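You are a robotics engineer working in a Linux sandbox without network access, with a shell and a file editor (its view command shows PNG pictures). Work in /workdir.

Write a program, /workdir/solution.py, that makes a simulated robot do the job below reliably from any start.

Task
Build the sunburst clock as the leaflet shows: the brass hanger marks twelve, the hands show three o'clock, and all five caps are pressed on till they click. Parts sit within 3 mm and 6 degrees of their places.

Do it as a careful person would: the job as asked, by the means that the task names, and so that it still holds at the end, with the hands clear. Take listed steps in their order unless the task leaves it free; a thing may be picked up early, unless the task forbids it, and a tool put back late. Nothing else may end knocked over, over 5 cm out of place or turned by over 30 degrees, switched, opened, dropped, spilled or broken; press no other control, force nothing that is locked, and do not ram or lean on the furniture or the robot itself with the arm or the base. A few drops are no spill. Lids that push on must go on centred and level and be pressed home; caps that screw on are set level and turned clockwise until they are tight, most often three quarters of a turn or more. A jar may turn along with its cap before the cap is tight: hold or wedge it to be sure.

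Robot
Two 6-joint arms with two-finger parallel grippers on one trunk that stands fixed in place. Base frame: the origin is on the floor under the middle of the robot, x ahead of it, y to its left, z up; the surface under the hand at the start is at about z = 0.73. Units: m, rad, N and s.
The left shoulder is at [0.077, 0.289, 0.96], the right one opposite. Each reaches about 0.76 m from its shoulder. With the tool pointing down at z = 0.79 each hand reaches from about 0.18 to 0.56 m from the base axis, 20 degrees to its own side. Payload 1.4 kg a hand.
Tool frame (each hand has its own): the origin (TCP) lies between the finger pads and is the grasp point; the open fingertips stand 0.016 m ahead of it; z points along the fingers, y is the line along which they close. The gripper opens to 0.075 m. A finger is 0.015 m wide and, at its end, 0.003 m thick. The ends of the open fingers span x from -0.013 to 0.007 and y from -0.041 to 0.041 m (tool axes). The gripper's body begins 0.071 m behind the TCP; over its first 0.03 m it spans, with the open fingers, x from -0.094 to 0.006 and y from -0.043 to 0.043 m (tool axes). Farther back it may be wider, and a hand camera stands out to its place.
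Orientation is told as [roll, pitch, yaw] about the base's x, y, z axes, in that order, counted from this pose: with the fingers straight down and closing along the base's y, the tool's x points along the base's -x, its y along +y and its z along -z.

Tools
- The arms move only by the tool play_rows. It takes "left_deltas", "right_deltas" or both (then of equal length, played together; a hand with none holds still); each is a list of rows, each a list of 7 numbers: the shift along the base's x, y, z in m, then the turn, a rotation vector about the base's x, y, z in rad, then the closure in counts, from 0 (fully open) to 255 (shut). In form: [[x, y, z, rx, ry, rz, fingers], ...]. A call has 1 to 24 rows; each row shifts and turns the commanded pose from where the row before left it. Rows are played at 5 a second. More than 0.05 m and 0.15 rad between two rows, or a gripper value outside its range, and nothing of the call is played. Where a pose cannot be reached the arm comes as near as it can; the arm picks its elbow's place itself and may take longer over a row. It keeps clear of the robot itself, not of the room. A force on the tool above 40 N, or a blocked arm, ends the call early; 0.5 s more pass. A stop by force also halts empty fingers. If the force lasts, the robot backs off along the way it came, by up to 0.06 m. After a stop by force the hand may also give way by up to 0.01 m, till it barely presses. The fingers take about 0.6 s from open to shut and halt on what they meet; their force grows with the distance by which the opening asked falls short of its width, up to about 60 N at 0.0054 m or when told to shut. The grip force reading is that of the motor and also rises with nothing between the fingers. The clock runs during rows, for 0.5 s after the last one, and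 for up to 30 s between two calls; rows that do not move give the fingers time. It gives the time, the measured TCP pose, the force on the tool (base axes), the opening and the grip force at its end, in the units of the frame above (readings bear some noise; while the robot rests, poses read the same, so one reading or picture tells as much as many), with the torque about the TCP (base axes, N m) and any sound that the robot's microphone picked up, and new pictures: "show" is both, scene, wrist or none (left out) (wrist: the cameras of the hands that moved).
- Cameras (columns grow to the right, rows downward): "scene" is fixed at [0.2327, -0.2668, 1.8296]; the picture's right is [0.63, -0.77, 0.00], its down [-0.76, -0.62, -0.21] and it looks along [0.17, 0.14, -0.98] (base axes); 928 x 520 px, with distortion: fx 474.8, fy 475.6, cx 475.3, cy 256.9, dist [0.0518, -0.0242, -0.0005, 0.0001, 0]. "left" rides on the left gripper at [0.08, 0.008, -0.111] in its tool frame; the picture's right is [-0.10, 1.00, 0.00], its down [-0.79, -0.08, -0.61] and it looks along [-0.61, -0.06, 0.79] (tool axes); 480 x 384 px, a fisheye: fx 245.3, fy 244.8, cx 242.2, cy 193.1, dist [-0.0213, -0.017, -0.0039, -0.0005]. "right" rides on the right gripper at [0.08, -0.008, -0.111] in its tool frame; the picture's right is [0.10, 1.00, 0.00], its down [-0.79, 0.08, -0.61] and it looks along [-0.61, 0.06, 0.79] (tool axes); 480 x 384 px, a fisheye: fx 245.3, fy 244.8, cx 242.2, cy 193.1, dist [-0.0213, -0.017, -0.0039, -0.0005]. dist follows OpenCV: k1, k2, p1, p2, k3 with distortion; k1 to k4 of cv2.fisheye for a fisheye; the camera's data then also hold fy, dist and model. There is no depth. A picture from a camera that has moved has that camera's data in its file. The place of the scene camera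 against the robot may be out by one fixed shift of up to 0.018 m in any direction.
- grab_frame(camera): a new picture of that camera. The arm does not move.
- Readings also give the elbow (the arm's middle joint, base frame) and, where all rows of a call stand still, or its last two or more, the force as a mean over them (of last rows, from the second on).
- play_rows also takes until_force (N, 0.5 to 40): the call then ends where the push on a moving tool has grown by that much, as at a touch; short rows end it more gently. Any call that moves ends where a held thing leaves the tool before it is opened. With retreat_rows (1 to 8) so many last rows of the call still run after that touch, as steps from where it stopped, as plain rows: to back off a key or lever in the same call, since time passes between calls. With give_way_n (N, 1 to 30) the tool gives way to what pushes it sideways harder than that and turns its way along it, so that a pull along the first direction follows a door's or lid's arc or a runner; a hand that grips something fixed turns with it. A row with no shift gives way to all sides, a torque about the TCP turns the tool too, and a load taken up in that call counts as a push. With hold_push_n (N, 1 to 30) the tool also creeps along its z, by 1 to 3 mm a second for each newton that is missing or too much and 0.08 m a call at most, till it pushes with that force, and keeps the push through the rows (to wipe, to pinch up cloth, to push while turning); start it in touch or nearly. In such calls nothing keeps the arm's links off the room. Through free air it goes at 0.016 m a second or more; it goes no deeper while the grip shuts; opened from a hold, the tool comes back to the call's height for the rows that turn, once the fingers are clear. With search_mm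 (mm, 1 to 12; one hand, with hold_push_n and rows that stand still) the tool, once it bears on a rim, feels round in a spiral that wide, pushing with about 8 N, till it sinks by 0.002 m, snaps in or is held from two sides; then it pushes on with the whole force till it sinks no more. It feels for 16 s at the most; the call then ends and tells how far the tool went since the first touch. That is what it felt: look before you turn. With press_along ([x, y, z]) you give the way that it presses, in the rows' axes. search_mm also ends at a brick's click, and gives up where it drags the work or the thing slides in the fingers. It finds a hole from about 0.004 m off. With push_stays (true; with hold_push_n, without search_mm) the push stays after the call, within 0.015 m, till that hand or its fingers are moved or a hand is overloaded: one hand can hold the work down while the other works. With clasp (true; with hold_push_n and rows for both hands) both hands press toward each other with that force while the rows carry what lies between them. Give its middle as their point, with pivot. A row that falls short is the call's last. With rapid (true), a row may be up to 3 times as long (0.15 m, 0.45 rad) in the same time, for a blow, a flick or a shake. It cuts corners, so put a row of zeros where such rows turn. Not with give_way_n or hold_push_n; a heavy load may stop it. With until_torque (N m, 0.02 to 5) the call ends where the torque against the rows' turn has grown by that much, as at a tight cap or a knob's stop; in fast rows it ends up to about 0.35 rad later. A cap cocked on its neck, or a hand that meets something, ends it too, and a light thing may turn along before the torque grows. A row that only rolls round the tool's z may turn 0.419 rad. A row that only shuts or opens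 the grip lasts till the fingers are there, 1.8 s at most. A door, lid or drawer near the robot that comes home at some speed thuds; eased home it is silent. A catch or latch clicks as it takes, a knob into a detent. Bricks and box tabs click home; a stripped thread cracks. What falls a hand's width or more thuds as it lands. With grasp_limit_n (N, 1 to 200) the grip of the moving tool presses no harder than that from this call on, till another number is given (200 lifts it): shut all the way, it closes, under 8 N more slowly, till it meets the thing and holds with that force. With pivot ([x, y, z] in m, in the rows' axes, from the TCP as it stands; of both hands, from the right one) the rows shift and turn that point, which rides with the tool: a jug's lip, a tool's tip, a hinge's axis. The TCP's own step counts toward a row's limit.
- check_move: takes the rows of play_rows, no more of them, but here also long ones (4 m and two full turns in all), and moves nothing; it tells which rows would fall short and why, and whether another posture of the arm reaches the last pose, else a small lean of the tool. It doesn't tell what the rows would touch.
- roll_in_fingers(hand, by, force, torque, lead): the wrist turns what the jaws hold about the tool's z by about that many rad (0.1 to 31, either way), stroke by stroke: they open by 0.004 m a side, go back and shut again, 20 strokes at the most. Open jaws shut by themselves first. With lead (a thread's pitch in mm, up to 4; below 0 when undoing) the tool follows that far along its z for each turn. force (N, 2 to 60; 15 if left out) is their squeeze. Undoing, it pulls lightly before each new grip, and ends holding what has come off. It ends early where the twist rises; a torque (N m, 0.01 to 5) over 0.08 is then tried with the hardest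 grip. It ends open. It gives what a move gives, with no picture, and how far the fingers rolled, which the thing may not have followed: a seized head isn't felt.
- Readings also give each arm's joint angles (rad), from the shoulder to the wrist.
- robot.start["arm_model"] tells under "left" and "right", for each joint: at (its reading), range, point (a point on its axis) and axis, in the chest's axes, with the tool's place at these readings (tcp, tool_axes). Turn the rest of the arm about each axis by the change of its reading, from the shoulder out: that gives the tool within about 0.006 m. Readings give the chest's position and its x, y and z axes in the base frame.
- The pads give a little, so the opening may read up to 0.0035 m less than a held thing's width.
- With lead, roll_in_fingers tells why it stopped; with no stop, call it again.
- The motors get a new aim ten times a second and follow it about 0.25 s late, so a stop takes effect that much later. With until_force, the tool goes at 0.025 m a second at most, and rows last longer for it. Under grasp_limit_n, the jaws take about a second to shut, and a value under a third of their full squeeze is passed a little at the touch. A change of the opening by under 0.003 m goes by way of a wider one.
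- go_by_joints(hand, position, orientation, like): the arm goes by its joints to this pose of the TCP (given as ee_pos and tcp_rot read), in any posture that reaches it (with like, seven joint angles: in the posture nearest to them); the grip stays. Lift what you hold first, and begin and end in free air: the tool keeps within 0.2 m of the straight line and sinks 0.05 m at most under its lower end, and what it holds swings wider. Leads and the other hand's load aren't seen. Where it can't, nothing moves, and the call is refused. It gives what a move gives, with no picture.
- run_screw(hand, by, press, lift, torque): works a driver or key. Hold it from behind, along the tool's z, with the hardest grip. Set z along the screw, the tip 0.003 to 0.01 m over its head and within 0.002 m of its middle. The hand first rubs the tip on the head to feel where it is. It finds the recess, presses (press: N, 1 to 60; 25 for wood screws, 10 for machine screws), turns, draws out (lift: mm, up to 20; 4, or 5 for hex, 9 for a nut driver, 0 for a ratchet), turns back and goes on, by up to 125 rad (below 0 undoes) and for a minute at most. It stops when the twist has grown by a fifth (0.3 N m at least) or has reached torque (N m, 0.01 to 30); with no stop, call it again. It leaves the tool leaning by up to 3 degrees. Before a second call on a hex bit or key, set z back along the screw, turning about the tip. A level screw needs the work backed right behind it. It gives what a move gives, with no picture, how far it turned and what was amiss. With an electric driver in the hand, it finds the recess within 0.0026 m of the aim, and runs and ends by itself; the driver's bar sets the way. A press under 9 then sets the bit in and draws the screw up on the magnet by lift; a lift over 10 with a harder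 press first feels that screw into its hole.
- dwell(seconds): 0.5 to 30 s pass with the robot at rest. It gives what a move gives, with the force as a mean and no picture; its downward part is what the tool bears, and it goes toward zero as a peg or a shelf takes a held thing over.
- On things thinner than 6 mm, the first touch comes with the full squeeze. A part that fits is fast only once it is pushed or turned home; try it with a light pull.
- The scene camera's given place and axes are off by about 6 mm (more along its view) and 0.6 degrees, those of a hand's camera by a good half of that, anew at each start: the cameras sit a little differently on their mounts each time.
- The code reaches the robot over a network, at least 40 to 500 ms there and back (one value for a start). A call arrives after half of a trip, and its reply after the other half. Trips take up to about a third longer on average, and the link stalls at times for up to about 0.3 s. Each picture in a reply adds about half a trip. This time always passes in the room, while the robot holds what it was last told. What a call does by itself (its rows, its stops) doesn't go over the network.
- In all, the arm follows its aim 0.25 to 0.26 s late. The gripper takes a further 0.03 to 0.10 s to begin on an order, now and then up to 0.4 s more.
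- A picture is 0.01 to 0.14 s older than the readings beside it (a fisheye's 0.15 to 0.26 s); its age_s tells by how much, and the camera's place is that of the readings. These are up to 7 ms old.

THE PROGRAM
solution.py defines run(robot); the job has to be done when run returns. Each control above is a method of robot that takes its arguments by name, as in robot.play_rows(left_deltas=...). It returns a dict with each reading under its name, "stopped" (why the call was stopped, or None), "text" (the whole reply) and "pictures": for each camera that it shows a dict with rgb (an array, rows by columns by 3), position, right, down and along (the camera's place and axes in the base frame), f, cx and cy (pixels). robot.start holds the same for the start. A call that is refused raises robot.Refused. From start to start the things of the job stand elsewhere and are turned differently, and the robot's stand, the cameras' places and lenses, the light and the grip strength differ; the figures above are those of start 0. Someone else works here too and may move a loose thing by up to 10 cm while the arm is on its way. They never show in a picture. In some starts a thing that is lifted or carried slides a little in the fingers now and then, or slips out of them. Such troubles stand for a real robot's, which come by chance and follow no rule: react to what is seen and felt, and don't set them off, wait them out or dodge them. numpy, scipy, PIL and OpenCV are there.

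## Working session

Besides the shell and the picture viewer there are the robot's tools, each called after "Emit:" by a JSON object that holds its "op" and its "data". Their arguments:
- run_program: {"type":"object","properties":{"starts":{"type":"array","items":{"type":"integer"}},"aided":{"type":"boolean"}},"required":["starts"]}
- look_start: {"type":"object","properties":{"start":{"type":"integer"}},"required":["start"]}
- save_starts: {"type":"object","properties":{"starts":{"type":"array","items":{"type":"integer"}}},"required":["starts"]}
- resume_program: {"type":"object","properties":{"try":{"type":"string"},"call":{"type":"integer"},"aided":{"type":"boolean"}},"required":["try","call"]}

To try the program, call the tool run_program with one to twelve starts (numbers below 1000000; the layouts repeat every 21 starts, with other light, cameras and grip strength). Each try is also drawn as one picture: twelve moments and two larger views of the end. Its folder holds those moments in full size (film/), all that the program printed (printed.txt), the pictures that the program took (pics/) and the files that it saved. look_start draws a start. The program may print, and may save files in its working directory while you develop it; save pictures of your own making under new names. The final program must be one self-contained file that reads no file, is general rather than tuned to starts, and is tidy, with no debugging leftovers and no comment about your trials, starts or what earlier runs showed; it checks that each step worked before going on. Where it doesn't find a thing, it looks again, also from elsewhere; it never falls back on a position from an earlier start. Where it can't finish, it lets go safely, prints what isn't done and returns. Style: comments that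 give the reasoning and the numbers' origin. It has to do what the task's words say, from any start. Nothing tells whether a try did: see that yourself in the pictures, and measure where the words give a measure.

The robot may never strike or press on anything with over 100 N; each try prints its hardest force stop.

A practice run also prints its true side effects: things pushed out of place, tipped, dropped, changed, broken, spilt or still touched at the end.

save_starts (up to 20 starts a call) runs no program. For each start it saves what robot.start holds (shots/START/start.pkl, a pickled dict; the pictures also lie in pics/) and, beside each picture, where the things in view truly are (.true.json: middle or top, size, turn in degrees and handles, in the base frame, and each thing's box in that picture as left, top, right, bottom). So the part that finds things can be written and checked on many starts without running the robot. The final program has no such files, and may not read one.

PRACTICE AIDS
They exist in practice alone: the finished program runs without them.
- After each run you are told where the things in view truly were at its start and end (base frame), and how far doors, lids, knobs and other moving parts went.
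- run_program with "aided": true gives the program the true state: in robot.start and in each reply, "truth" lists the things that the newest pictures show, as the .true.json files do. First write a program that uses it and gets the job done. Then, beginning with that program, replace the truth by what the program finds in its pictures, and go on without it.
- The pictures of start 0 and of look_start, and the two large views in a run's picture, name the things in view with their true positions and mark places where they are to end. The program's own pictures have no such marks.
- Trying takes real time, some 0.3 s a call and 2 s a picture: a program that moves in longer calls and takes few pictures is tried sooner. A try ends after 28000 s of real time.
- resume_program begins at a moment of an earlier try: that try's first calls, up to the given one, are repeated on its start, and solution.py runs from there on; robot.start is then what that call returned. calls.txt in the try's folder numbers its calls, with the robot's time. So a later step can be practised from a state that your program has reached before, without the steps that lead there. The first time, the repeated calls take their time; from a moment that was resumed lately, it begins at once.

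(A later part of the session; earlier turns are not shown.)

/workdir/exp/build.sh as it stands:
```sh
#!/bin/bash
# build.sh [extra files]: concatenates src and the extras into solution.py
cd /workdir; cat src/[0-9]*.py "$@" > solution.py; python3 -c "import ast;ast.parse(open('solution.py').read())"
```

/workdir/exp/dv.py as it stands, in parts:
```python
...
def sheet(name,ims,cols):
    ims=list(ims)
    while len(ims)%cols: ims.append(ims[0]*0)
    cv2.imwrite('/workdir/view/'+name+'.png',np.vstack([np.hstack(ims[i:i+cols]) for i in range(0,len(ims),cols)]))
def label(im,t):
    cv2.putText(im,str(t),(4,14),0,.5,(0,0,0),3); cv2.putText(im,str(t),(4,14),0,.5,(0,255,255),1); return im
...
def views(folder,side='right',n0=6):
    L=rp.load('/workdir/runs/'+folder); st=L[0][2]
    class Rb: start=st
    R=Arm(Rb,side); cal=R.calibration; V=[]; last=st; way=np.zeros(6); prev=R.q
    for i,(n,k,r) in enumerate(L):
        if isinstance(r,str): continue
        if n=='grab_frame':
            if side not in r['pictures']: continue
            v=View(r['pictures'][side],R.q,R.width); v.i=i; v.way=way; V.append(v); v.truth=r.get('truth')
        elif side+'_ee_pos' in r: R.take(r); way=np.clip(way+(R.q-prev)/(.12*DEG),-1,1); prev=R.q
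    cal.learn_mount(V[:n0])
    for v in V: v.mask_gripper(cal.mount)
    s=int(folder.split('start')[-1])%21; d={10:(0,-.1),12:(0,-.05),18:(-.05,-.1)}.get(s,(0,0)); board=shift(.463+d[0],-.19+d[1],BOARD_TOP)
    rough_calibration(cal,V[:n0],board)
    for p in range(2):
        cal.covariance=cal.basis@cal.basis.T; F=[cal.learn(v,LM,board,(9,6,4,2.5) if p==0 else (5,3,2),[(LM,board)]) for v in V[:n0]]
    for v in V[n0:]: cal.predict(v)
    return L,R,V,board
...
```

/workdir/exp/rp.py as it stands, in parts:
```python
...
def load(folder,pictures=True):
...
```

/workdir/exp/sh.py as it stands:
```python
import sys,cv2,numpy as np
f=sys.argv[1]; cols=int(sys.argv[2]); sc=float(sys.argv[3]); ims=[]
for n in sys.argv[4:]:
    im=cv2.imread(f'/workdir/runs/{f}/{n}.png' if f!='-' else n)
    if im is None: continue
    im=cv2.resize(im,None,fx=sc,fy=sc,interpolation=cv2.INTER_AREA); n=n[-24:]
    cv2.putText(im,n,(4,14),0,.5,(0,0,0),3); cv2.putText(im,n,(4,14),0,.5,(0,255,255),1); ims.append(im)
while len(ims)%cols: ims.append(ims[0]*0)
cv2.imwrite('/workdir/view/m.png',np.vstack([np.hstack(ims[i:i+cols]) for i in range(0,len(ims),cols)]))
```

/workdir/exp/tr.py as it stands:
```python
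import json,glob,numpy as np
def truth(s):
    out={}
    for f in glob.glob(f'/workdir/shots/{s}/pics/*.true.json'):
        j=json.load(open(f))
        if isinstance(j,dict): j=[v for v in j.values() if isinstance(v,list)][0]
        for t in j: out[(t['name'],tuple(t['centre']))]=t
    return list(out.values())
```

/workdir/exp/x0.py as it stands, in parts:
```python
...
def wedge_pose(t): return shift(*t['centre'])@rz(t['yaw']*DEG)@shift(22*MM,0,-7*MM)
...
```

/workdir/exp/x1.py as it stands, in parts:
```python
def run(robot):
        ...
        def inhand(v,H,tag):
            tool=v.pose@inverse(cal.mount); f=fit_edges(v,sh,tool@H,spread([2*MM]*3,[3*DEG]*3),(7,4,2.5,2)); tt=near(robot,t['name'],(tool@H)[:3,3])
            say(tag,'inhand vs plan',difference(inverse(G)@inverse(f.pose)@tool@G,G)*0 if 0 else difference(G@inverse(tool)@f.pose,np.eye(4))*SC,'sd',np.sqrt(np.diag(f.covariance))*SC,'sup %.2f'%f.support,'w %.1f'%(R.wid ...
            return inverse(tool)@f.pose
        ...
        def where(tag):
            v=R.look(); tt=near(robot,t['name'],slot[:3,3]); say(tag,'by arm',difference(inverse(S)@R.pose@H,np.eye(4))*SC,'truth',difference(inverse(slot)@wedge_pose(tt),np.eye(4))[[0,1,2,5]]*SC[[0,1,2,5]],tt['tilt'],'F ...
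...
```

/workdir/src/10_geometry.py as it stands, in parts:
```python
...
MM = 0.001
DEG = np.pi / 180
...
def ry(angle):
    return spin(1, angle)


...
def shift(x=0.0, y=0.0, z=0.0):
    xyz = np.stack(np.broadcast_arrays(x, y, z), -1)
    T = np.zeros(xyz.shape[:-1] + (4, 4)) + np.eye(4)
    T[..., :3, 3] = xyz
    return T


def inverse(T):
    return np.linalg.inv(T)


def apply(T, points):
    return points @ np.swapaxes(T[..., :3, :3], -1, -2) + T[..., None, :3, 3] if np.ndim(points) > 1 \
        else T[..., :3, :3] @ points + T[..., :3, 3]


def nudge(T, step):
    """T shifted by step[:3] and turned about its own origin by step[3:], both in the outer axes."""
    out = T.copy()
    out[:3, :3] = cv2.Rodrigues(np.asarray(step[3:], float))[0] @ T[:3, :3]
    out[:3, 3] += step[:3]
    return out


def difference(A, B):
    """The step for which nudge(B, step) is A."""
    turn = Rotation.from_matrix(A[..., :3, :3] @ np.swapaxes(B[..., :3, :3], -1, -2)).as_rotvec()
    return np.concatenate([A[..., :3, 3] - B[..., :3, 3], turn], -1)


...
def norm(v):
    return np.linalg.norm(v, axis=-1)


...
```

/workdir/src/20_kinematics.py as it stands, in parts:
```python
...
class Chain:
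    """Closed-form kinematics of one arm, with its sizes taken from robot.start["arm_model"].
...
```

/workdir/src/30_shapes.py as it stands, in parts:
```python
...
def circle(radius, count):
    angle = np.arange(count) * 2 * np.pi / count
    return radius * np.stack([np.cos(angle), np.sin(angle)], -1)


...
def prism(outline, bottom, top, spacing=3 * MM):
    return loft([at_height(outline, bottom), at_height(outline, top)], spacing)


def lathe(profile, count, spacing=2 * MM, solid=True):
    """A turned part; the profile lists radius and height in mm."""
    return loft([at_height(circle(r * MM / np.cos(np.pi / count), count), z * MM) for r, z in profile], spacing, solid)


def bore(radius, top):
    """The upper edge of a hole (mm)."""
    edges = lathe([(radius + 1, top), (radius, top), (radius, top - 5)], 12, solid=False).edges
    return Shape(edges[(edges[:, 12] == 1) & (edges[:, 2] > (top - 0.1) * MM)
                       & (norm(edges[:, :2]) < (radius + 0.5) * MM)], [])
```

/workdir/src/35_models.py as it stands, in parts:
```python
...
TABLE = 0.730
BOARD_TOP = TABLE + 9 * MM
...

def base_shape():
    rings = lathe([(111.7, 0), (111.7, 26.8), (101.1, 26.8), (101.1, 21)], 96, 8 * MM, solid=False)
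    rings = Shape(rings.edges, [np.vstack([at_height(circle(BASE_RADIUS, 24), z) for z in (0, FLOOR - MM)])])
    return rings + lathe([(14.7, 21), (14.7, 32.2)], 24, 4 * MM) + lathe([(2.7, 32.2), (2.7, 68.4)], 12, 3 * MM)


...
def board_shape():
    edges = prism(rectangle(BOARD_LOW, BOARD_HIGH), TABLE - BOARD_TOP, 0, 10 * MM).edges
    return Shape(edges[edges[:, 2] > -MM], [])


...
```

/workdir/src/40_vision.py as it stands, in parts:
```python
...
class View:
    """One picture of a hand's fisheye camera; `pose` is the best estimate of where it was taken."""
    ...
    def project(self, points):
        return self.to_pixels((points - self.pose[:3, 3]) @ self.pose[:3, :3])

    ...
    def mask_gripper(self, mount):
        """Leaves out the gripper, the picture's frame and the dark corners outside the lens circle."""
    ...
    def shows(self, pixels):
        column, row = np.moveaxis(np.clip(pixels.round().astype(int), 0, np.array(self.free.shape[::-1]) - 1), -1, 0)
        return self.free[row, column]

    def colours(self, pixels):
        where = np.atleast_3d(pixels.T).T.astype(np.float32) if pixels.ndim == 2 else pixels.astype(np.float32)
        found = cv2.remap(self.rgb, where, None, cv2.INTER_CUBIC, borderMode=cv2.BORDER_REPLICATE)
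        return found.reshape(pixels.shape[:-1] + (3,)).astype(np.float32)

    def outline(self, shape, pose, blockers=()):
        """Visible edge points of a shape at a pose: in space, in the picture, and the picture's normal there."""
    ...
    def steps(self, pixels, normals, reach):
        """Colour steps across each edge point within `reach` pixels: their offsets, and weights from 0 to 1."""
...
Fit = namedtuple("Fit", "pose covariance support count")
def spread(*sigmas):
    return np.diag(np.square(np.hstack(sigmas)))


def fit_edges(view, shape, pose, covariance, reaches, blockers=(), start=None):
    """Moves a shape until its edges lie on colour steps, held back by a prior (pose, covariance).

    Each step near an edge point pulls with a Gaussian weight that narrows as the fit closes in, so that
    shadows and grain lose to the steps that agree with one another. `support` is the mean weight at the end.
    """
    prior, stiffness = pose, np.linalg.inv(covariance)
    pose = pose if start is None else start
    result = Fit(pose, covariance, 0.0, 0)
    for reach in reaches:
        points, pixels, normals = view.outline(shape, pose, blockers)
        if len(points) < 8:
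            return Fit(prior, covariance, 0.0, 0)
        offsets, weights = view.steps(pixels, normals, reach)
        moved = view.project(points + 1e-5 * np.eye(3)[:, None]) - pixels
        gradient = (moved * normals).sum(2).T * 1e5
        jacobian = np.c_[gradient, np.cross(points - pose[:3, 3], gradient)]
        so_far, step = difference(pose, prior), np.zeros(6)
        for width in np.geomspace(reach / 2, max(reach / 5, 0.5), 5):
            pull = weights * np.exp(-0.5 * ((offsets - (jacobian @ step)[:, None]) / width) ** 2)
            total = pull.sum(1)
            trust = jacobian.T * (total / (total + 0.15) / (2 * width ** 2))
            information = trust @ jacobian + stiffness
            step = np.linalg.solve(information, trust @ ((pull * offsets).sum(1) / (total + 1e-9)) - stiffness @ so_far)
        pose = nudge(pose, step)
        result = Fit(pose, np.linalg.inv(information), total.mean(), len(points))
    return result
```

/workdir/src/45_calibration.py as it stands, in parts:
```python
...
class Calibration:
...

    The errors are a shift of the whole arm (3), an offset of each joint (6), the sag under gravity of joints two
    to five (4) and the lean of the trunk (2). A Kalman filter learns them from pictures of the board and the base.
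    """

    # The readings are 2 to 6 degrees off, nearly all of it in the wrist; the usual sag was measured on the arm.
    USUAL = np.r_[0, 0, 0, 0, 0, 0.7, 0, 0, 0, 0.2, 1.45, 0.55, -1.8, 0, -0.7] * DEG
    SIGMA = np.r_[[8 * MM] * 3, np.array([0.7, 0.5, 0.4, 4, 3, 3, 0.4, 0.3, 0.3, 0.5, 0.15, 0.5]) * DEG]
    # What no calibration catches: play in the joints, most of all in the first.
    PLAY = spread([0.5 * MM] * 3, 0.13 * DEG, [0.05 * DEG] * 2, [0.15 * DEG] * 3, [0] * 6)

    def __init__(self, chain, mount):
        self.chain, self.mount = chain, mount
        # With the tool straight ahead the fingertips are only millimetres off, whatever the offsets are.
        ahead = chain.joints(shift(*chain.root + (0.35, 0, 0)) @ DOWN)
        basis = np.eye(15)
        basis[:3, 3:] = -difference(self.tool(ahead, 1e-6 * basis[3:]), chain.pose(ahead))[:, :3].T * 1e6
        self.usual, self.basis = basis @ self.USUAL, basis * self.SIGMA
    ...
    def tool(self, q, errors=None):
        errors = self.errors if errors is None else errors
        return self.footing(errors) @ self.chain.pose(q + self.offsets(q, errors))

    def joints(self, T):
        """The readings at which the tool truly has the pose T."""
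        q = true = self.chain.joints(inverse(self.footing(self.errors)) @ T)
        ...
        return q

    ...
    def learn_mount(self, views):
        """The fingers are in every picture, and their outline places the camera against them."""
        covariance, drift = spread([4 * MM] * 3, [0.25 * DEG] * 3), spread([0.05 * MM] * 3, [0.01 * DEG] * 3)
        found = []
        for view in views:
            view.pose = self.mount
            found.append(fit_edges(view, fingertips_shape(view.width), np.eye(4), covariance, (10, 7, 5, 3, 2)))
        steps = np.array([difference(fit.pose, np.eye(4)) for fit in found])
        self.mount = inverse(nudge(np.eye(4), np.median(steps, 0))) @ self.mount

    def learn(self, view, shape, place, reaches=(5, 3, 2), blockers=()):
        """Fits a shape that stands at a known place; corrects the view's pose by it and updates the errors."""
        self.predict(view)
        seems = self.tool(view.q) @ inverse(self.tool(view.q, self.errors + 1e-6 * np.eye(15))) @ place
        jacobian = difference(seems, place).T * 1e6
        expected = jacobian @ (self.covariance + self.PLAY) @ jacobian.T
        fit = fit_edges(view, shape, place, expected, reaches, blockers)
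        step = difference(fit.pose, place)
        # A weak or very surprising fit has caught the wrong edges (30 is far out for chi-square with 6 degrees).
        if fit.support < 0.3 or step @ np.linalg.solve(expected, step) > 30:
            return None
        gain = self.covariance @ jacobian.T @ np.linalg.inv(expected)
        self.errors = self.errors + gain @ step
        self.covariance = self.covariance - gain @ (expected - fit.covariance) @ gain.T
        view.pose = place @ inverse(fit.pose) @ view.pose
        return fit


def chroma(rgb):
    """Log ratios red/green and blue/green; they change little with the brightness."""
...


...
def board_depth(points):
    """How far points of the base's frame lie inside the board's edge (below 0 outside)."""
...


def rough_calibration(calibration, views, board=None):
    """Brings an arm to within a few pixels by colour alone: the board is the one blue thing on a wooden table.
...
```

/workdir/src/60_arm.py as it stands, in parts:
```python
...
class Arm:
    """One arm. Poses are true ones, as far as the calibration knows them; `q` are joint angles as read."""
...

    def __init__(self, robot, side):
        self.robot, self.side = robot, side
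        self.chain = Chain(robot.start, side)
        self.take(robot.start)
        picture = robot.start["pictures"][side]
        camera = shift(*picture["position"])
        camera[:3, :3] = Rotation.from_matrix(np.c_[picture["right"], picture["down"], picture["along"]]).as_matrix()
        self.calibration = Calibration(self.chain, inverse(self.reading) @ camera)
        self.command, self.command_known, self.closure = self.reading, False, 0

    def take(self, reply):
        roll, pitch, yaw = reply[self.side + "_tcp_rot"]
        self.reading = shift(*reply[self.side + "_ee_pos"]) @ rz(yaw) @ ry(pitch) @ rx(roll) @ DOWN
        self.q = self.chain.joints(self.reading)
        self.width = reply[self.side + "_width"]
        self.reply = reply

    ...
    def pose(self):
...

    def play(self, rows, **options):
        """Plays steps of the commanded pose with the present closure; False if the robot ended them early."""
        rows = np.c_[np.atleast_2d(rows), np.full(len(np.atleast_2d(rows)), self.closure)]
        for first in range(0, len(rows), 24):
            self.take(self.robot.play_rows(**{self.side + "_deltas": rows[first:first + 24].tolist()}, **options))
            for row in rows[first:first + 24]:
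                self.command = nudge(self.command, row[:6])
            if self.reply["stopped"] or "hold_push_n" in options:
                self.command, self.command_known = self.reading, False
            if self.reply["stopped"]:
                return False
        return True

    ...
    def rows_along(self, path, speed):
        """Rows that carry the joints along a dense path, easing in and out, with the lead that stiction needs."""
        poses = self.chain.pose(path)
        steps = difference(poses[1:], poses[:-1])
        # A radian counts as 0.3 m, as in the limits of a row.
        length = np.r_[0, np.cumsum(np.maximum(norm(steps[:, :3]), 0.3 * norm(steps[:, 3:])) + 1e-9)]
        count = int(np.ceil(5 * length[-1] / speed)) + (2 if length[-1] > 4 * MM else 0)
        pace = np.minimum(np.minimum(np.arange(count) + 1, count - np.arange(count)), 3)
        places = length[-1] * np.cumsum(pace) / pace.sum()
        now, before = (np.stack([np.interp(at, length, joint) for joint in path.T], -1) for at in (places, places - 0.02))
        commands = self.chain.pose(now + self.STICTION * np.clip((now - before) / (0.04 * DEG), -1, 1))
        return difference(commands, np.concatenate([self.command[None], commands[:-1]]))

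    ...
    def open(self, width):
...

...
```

View /workdir/view/m.png

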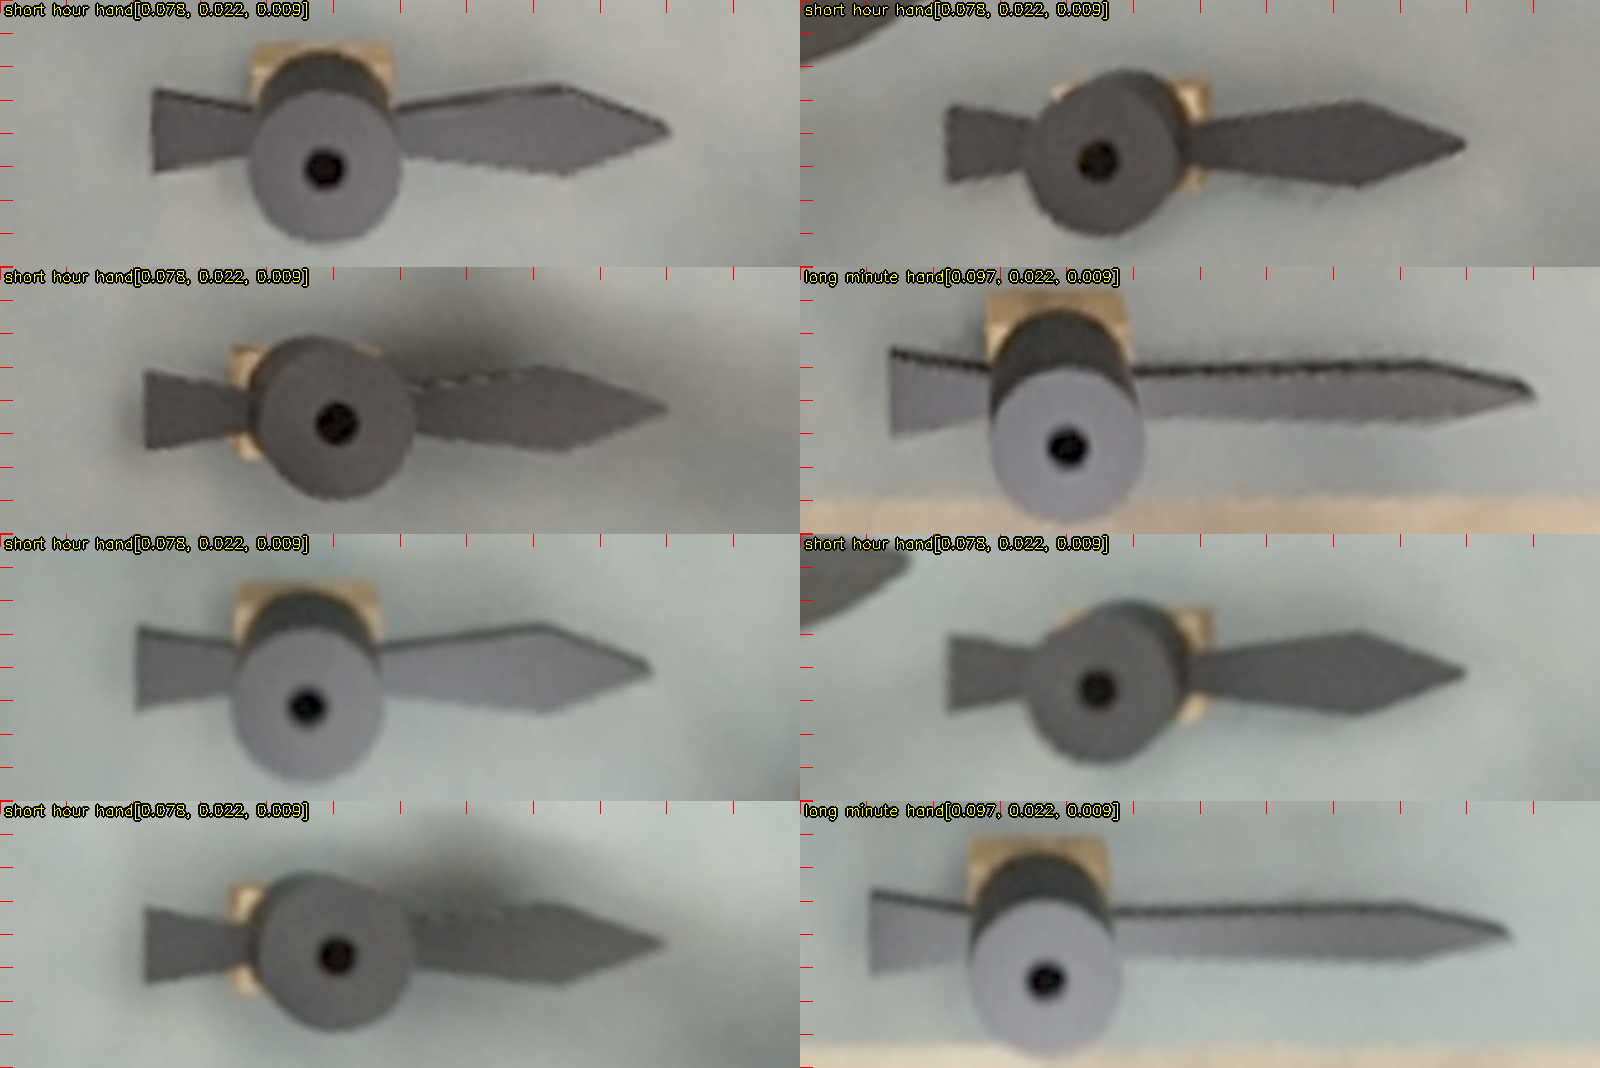

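```bash
cd /workdir
cd exp && cat > a4.py <<'E'
from dv import *
VS,P,TR,CAL=pickle.load(open('ba.pkl','rb')); SH={10:(0,-.1),12:(0,-.05),18:(-.05,-.1)}
out={}
def feat(c): c=np.asarray(c,float); return np.r_[chroma(c),np.log(c[1]+4)]
rng=np.random.default_rng(0)
BC={}
for v in VS:
    b=np.array([.463,-.19,.739])+np.r_[SH.get(v.s,(0,0)),0]
    pts=b+np.c_[rng.uniform(-.13,.15,900),rng.uniform(-.39,.39,900),np.zeros(900)]; pts=pts[(norm(pts-b)>.14)&(norm(pts-v.pose[:3,3])<.45)]; u=v.project(pts); u=u[v.shows(u)]
    if len(u)>30: v.board=np.median(v.colours(u),0); BC.setdefault((v.s,v.side),[]).append(feat(v.board))
for k,a in BC.items(): a=np.array(a); print(k,np.median(a,0),a.std(0),end=';  ' if k[1]=='right' else '\n')
for v in VS:
    ref=np.median(BC[v.s,v.side],0); b=np.array([.463,-.19,.739])+np.r_[SH.get(v.s,(0,0)),0]
    items=[]
    for t in TR[v.s]:
        n=t['name']; c=np.array(t['centre'])
        if t['tilt']>3 and 'cap' not in n: continue
        if 'wedge' in n: pts=apply(wedge_pose(t),np.c_[rng.uniform(-.035,.015,40),rng.uniform(-.008,.008,40),np.full(40,.013)])
        elif 'rosette' in n: pts=c+np.c_[circle(.014,20),np.full(20,.005)]
        elif 'hand' in n: pts=c+(0,.013 if 'hour' in n else .0225,.004)+np.c_[circle(.007,20),np.zeros(20)]
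        else: pts=c+np.c_[circle(.003,20),np.zeros(20)]
        items.append((n.split()[0] if 'wedge' in n else n.split()[-1],pts))
    items+=[('table',np.c_[rng.uniform(-.2,-.15,50),rng.uniform(-.3,.3,50),np.full(50,-.009)]+b),('base',b+np.c_[circle(.05,30),np.full(30,.021)])]
    for n,pts in items:
        u=v.project(pts); k=v.shows(u)&(norm(pts-v.pose[:3,3])<.4)
        if k.mean()>(.9 if n!='table' else .3): out.setdefault(n,[]).append(feat(np.median(v.colours(u[k]),0))-ref)
for n,a in out.items():
    a=np.array(a); print(n,len(a),'r/g',np.percentile(a[:,0],[2,20,50,80,98]),'b/g',np.percentile(a[:,1],[2,20,50,80,98]),'lum',np.percentile(a[:,2],[2,20,50,80,98]))
E
OMP_NUM_THREADS=1 python3 a4.py
```

```text
(2, 'right') [ 0.   -0.06  4.91] [0.01 0.01 0.1 ];  (2, 'left') [ 0.   -0.06  4.96] [0.01 0.   0.06]
(4, 'right') [-0.04 -0.01  4.91] [0.02 0.01 0.09];  (4, 'left') [-0.04 -0.02  4.82] [0.01 0.01 0.04]
(5, 'right') [ 0.   -0.06  4.84] [0.02 0.01 0.1 ];  (5, 'left') [-0.02 -0.05  4.88] [0.01 0.01 0.06]
(7, 'right') [ 0.   -0.09  4.81] [0.02 0.   0.08];  (7, 'left') [-0.   -0.08  4.8 ] [0.01 0.01 0.04]
(10, 'right') [-0.02 -0.05  4.93] [0.02 0.01 0.07];  (10, 'left') [-0.03 -0.05  4.85] [0.01 0.   0.05]
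(12, 'right') [-0.06 -0.04  4.86] [0.02 0.01 0.08];  (12, 'left') [-0.05 -0.03  4.8 ] [0.   0.   0.04]
(16, 'right') [ 0.01 -0.09  4.97] [0.01 0.01 0.09];  (16, 'left') [ 0.03 -0.1   4.86] [0.01 0.01 0.07]
(18, 'right') [ 0.01 -0.1   4.98] [0.02 0.   0.08];  (18, 'left') [-0.07 -0.03  4.85] [0.01 0.   0.06]
(19, 'right') [-0.01 -0.08  4.99] [0.02 0.01 0.09];  (19, 'left') [-0.   -0.03  4.79] [0.01 0.01 0.04]
padauk 114 r/g [0.62 0.66 0.71 0.74 0.78] b/g [-0.21 -0.19 -0.16 -0.14 -0.12] lum [-0.75 -0.61 -0.5  -0.36 -0.23]
walnut 105 r/g [0.21 0.24 0.26 0.29 0.31] b/g [-0.16 -0.14 -0.12 -0.1  -0.08] lum [-0.87 -0.71 -0.6  -0.46 -0.35]
table 76 r/g [0.15 0.16 0.17 0.18 0.22] b/g [-0.21 -0.2  -0.19 -0.18 -0.17] lum [0.01 0.12 0.18 0.23 0.3 ]
base 33 r/g [0.22 0.23 0.24 0.26 0.26] b/g [-0.31 -0.3  -0.3  -0.28 -0.26] lum [0.04 0.13 0.17 0.23 0.3 ]
rosette 16 r/g [0.4  0.41 0.45 0.47 0.49] b/g [-0.38 -0.36 -0.34 -0.28 -0.23] lum [-0.44 -0.29 -0.23 -0.16 -0.11]
maple 125 r/g [0.   0.09 0.12 0.14 0.15] b/g [-0.17 -0.16 -0.15 -0.13 -0.1 ] lum [0.26 0.38 0.45 0.51 0.6 ]
hand 36 r/g [0.03 0.04 0.06 0.08 0.09] b/g [-0.    0.03  0.04  0.07  0.09] lum [-1.14 -1.01 -0.86 -0.73 -0.25]
cap 49 r/g [0.25 0.28 0.31 0.35 0.44] b/g [-0.94 -0.86 -0.78 -0.66 -0.54] lum [-0.88 -0.66 -0.53 -0.28 -0.08]
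```

```bash
cd /workdir && python3 - <<'E'
p='src/40_vision.py'; s=open(p).read()
a=s.index('def fit_edges')
s=s[:a]+'''def fit_edges(view, shape, pose, covariance, blockers=(), start=None, reach=None):
    """Moves a shape until its edges lie on colour steps, held back by a prior (pose, covariance).

    Each step near an edge point pulls with a Gaussian weight that narrows as the fit closes in, so that
    shadows and grain lose to the steps that agree with one another. The search starts as wide as the prior's
    three sigma (`reach`, in pixels), and `support` is the mean weight at its end.
    """
    prior, stiffness = pose, np.linalg.inv(covariance)
    pose = pose if start is None else start
    while True:
        points, pixels, normals = view.outline(shape, pose, blockers)
        if len(points) < 8:
            return Fit(prior, covariance, 0.0, 0)
        moved = view.project(points + 1e-5 * np.eye(3)[:, None]) - pixels
        gradient = (moved * normals).sum(2).T * 1e5
        jacobian = np.c_[gradient, np.cross(points - pose[:3, 3], gradient)]
        reach = reach or np.clip(3 * np.sqrt((jacobian @ covariance * jacobian).sum(1).mean()), 3, 14)
        offsets, weights = view.steps(pixels, normals, np.ceil(reach))
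        so_far, step = difference(pose, prior), np.zeros(6)
        for width in np.geomspace(reach / 2, max(reach / 4, 0.5), 5):
            pull = weights * np.exp(-0.5 * ((offsets - (jacobian @ step)[:, None]) / width) ** 2)
            total = pull.sum(1)
            trust = jacobian.T * (total / (total + 0.15) / (2 * width ** 2))
            information = trust @ jacobian + stiffness
            step = np.linalg.solve(information, trust @ ((pull * offsets).sum(1) / (total + 1e-9)) - stiffness @ so_far)
        pose = nudge(pose, step)
        if reach <= 2:
            return Fit(pose, np.linalg.inv(information), total.mean(), len(points))
        reach = max(0.65 * reach, 2)
'''
open(p,'w').write(s)
p='src/45_calibration.py'; s=open(p).read()
s=s.replace("covariance, (10, 7, 5, 3, 2)))","covariance))").replace("def learn(self, view, shape, place, reaches=(5, 3, 2), blockers=()):","def learn(self, view, shape, place, blockers=()):")
s=s.replace("fit = fit_edges(view, shape, place, expected, reaches, blockers)","fit = fit_edges(view, shape, place, expected, blockers)")
s=s.replace("fit.support < 0.3 or","fit.support < 0.38 or")
s=s.replace('''    # What no calibration catches: play in the joints, most of all in the first.
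    PLAY = spread([0.5 * MM] * 3, 0.13 * DEG, [0.05 * DEG] * 2, [0.15 * DEG] * 3, [0] * 6)''','''    # What the calibration leaves over from one posture to the next.
    PLAY = spread([0.8 * MM] * 3, [0.07 * DEG] * 3, [0.2 * DEG] * 3, [0] * 6)''')
s=s.replace("covariance, drift = spread([4 * MM] * 3, [0.25 * DEG] * 3), spread([0.05 * MM] * 3, [0.01 * DEG] * 3)","covariance = spread([4 * MM] * 3, [0.25 * DEG] * 3)")
open(p,'w').write(s)
p='src/60_arm.py'; s=open(p).read()
s=s.replace('''    def __init__(self, robot, side):
        self.robot, self.side = robot, side
        self.chain = Chain(robot.start, side)
''','''    # Half the play between each motor, where the angle is read, and its link.
    BACKLASH = np.array([0.165, 0.03, 0.02, 0.04, 0.06, 0.03]) * DEG
    STIFFNESS = np.array([75, 75, 70, 12, 9, 9])  # N m / rad, from pressing on the board

    def __init__(self, robot, side):
        self.robot, self.side = robot, side
        self.chain = Chain(robot.start, side)
        self.q = None
''')
s=s.replace('''        self.q = self.chain.joints(self.reading)
''','''        motors = self.chain.joints(self.reading)
        self.q = motors if self.q is None else np.clip(self.q, motors - self.BACKLASH, motors + self.BACKLASH)
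''')
s=s.replace("now + self.STICTION * np.clip","now + (self.STICTION + self.BACKLASH) * np.clip")
s=s.replace('''        rows = np.c_[np.atleast_2d(rows), np.full(len(np.atleast_2d(rows)), self.closure)]
''','''        rows = np.atleast_2d(rows)
        # A row may be 0.05 m and 0.15 rad long at most.
        pieces = (np.maximum(norm(rows[:, :3]) / 0.049, norm(rows[:, 3:]) / 0.149) + 1).astype(int)
        rows = np.repeat(np.c_[rows / pieces[:, None], np.full(len(rows), self.closure)], pieces, 0)
''')
open(p,'w').write(s)
p='src/35_models.py'; s=open(p).read()
s=s.replace('''def base_shape():''','''def hand_shape(widest, half_width, tip):
    """A clock hand along x (sizes in mm): the hub, and the blade and the tail at the hub's foot."""
    blade = prism(np.array([(10.4, -3.3), (widest, -half_width), (tip, 0), (widest, half_width), (10.4, 3.3)]) * MM, 0, 2 * MM)
    tail = prism(np.array([(-26, -6), (-10.4, -3.8), (-10.4, 3.8), (-26, 6)]) * MM, 0, 2 * MM)
    return lathe([(11, 0), (11, 9)], 24) + bore(3.1, 9) + blade + tail


def base_shape():''')
open(p,'w').write(s)
for p in ('exp/x0.py','exp/dv.py'):
    s=open(p).read(); s=s.replace("(9,6,4,2.5) if p==0 else (5,3,2),",""); open(p,'w').write(s)
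E
exp/build.sh; cd exp; cat > c2.py <<'E'
from dv import *
OUT={}
LM0=board_shape()+base_shape()
for s in (2,4,5,7,10,12,16,18,19):
    L=rp.load(f'/workdir/runs/007_start{s}'); st=L[0][2]; board=None; OUT[s]={}
    class Rb: start=st
    for side in('right','left'):
        A=Arm(Rb,side); cal=A.calibration; V=[]
        for _,_,r in L[1:]:
            A.take(r)
            if side in r['pictures']: V.append(View(r['pictures'][side],A.q,A.width))
        cal.learn_mount(V[:7])
        for v in V: v.mask_gripper(cal.mount)
        board=rough_calibration(cal,V,board)
        for p in range(2):
            cal.covariance=cal.basis@cal.basis.T
            F=[cal.learn(v,LM0,board,[(LM0,board)]) for v in V]
        print(s,side,'sup',np.array([f.support if f else 0 for f in F]).round(1),'dev',np.array([norm(difference(v.pose@inverse(cal.mount),cal.tool(v.q))[:3])*1e3 for v in V]).round(1))
        OUT[s][side]=(cal,V)
    OUT[s]['board']=board; OUT[s]['truth']=list({tuple(t['centre']):t for _,_,r in L for t in r.get('truth') or []}.values())
pickle.dump(OUT,open('c1.pkl','wb'))
E
OMP_NUM_THREADS=1 python3 c2.py; rm -f f1.pkl cal3.pkl
cat > d1.py <<'E'
from dv import *
OUT=pickle.load(open('c1.pkl','rb')); ims=[]
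for s in map(int,sys.argv[1:]):
    o=OUT[s]; board=o['board']; x,y=np.meshgrid(np.arange(.14,.86,.002),np.arange(.42,-.86,-.002),indexing='ij'); P=np.stack([x,y,0*x],-1)[::-1]
    P[...,2]=np.where(board_depth(apply(inverse(board),P.reshape(-1,3))).reshape(x.shape)>0,BOARD_TOP,TABLE)+.011
    acc=np.zeros(P.shape); W=np.zeros(x.shape)+1e-9
    for v in o['right'][1]+o['left'][1]:
        u=v.project(P); d=v.pose[:3,3]-P; w=v.shows(u)*(d[...,2]/norm(d))**6/norm(d)**4; acc+=w[...,None]*v.colours(u); W+=w
    ims.append(label((acc/W[...,None]).clip(0,255).astype(np.uint8)[...,::-1].copy(),s))
sheet('m',ims,3)
E
OMP_NUM_THREADS=1 python3 d1.py 2 4 5 7 10 12 16 18 19
```

```text
2 right sup [0.7 0.7 0.7 0.8 0.7 0.7 0.6 0.  0.6 0.6 0.7 0.7 0.7] dev [1.1 0.6 1.4 0.3 0.7 0.7 0.5 1.  0.4 0.5 0.5 1.2 1.3]
2 left sup [0.5 0.6 0.6 0.6 0.5 0.5 0.5 0.7] dev [0.5 1.1 0.5 2.  1.2 0.3 0.3 0.4]
4 right sup [0.8 0.7 0.7 0.8 0.7 0.7 0.7 0.  0.7 0.7 0.7 0.7 0.7] dev [0.5 0.3 0.6 0.7 0.7 0.8 1.1 0.6 0.7 0.6 0.6 1.9 0.8]
4 left sup [0.6 0.6 0.7 0.7 0.7 0.7 0.7 0.7] dev [0.8 0.8 0.5 2.1 1.7 0.8 0.5 0.7]
5 right sup [0.7 0.7 0.7 0.8 0.7 0.7 0.6 0.  0.6 0.6 0.7 0.7 0.7] dev [0.6 0.4 0.8 0.8 0.8 1.  0.8 0.4 0.4 1.1 0.6 1.5 0.9]
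5 left sup [0.6 0.7 0.6 0.7 0.6 0.7 0.7 0.6] dev [0.5 0.8 1.1 1.6 1.2 0.8 0.2 0.2]
7 right sup [0.7 0.7 0.7 0.8 0.7 0.7 0.7 0.  0.7 0.7 0.7 0.7 0.7] dev [0.4 0.2 0.6 0.6 0.6 0.7 0.7 0.1 0.4 0.9 0.5 1.2 1. ]
7 left sup [0.6 0.7 0.7 0.7 0.6 0.7 0.7 0.7] dev [0.6 1.5 0.4 1.4 1.1 0.3 0.5 0.2]
10 right sup [0.7 0.7 0.6 0.7 0.6 0.6 0.7 0.4 0.5 0.7 0.7 0.7 0.7] dev [1.1 0.4 0.5 1.2 1.2 1.  0.8 0.6 0.5 1.2 0.6 1.5 1. ]
10 left sup [0.5 0.6 0.6 0.7 0.6 0.6 0.6 0.7] dev [1.4 0.9 0.9 2.4 1.  1.  0.4 0.6]
12 right sup [0.7 0.6 0.6 0.7 0.7 0.7 0.6 0.5 0.5 0.6 0.6 0.7 0.6] dev [2.1 0.4 0.5 0.2 1.5 1.1 0.8 1.2 1.  0.8 0.4 1.4 1.7]
12 left sup [0.4 0.5 0.5 0.6 0.5 0.5 0.5 0.4] dev [1.2 0.9 1.4 1.7 1.1 1.1 0.3 1.1]
16 right sup [0.8 0.7 0.6 0.8 0.7 0.7 0.6 0.  0.6 0.7 0.7 0.7 0.7] dev [0.9 1.3 0.9 0.9 1.  1.  0.9 1.  0.6 0.3 0.6 1.4 1. ]
16 left sup [0.5 0.6 0.6 0.6 0.6 0.6 0.5 0.4] dev [0.8 0.9 1.  1.7 1.6 0.3 0.7 0.3]
18 right sup [0.8 0.7 0.7 0.7 0.7 0.7 0.7 0.6 0.7 0.7 0.7 0.7 0.7] dev [0.9 0.5 1.2 0.6 1.1 0.8 0.5 1.1 0.9 1.3 1.  1.  1.4]
18 left sup [0.5 0.5 0.5 0.6 0.5 0.5 0.5 0.5] dev [1.3 1.2 0.8 2.5 0.9 1.  0.8 1.8]
19 right sup [0.7 0.7 0.7 0.8 0.7 0.7 0.6 0.  0.6 0.7 0.7 0.7 0.7] dev [0.8 0.4 1.  0.7 0.8 1.1 0.6 0.9 0.7 1.6 0.7 1.1 0.5]
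19 left sup [0.5 0.6 0.6 0.6 0.5 0.5 0.5 0.5] dev [1.8 0.3 0.8 1.7 1.6 1.  0.4 0.5]
```

View /workdir/view/m.png

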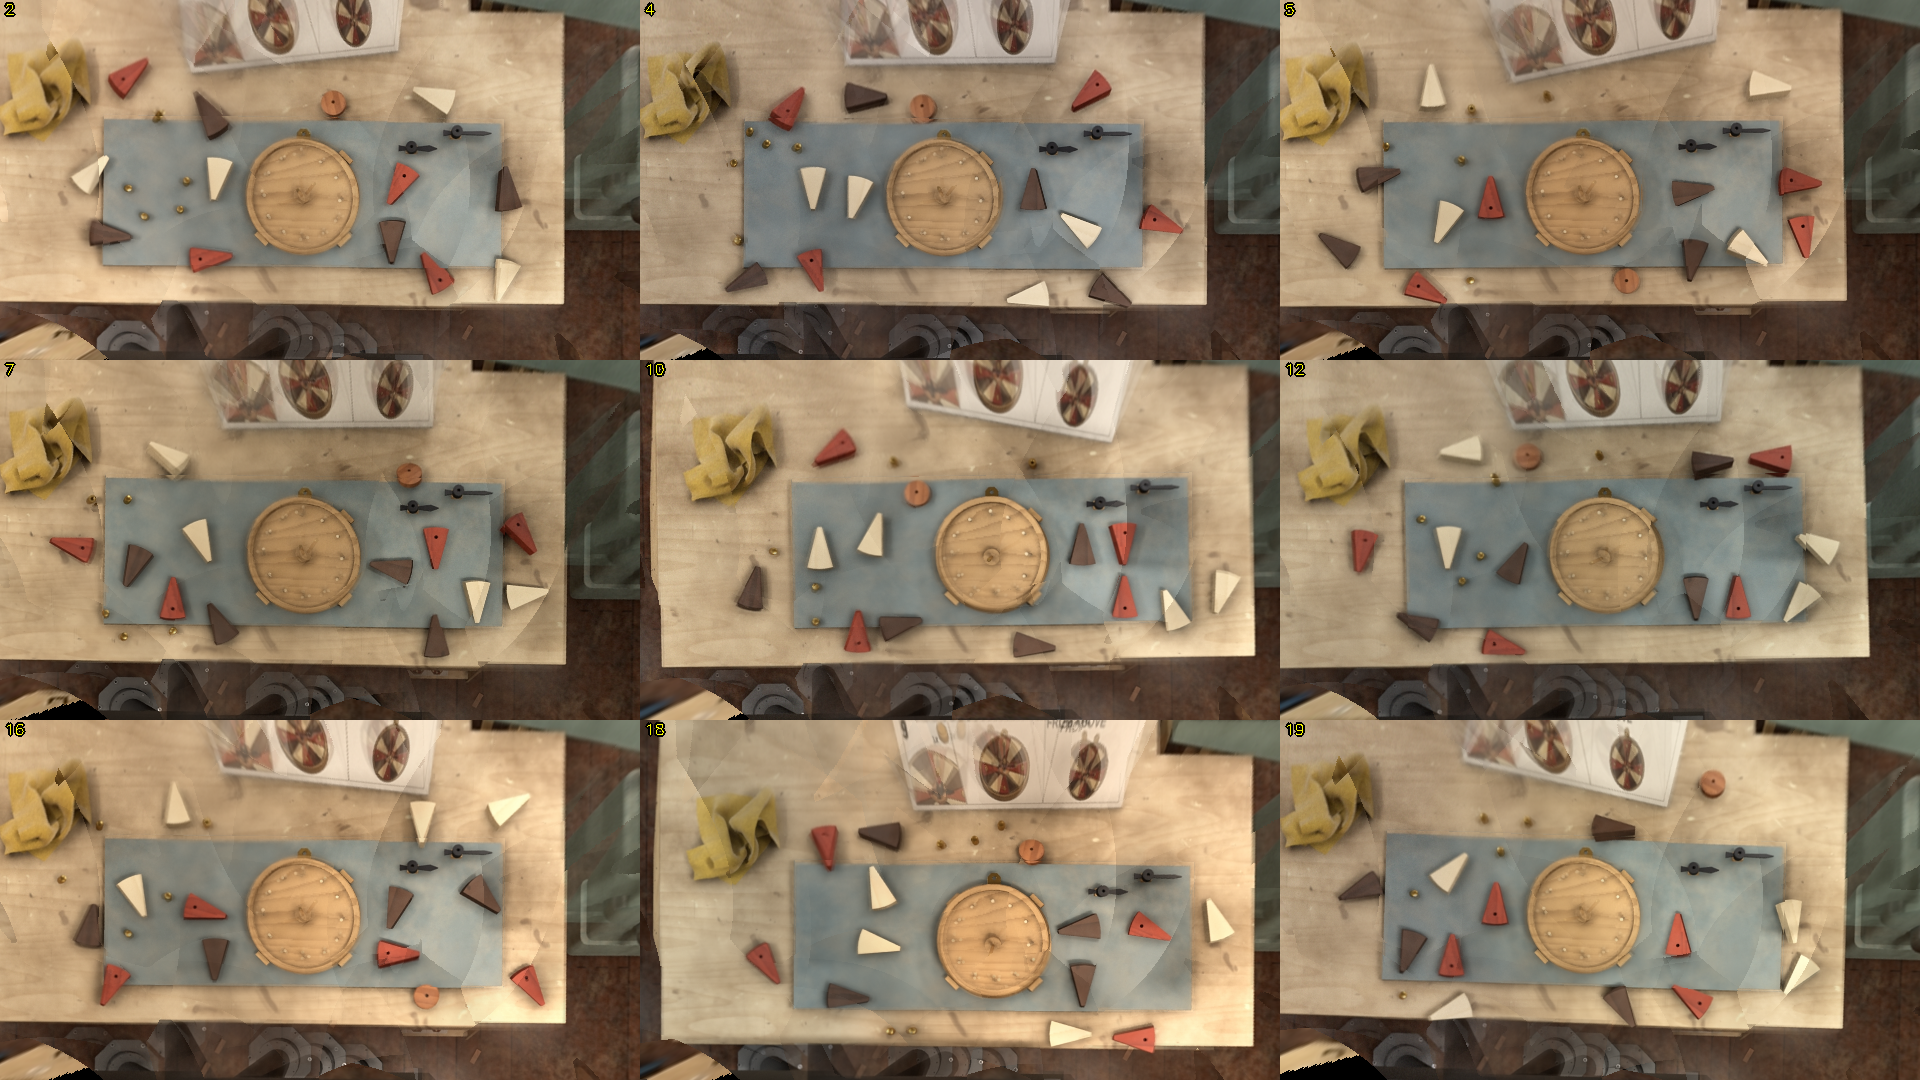

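```bash
cd /workdir/exp && cat > t2.py <<'E'
from dv import *
from tr import truth
print([(s,t['tilt']) for s in range(21) for t in truth(s) if ('cap' in t['name'] or 'ros' in t['name']) and t['tilt']>0])
OUT=pickle.load(open('c1.pkl','rb'))
for s,x0,yaw in ((7,.729,0),(4,.737,0)):
    V=OUT[s]['right'][1]; res=[]
    for lean in range(10,70,4):
        T=shift(x0,-.23,.73)@ry(-(90-lean)*DEG); u,w=np.meshgrid(np.arange(.02,.2,.003),np.arange(-.15,.15,.003)); P=apply(T,np.stack([u,w,0*u],-1).reshape(-1,3))
        C=np.array([np.where(v.shows(v.project(P)),v.colours(v.project(P))[:,1]/np.median(v.colours(v.project(P))[:,1][v.shows(v.project(P))]),np.nan) for v in (V[9],V[10],V[0],V[1],V[11])])
        k=(~np.isnan(C)).sum(0)>1; res.append((lean,round(float(np.nanstd(C[:,k],0).mean()),3)))
    print(res)
E
OMP_NUM_THREADS=1 python3 t2.py 2>/dev/null
```

```text
[(1, 11), (7, 18), (7, 180), (16, 13), (16, 180), (18, 12)]
[(10, 0.134), (14, 0.123), (18, 0.111), (22, 0.099), (26, 0.081), (30, 0.064), (34, 0.064), (38, 0.08), (42, 0.095), (46, 0.109), (50, 0.123), (54, 0.144), (58, 0.153), (62, 0.165), (66, 0.168)]
[(10, 0.115), (14, 0.105), (18, 0.093), (22, 0.081), (26, 0.068), (30, 0.053), (34, 0.056), (38, 0.069), (42, 0.081), (46, 0.092), (50, 0.105), (54, 0.125), (58, 0.139), (62, 0.15), (66, 0.152)]
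```

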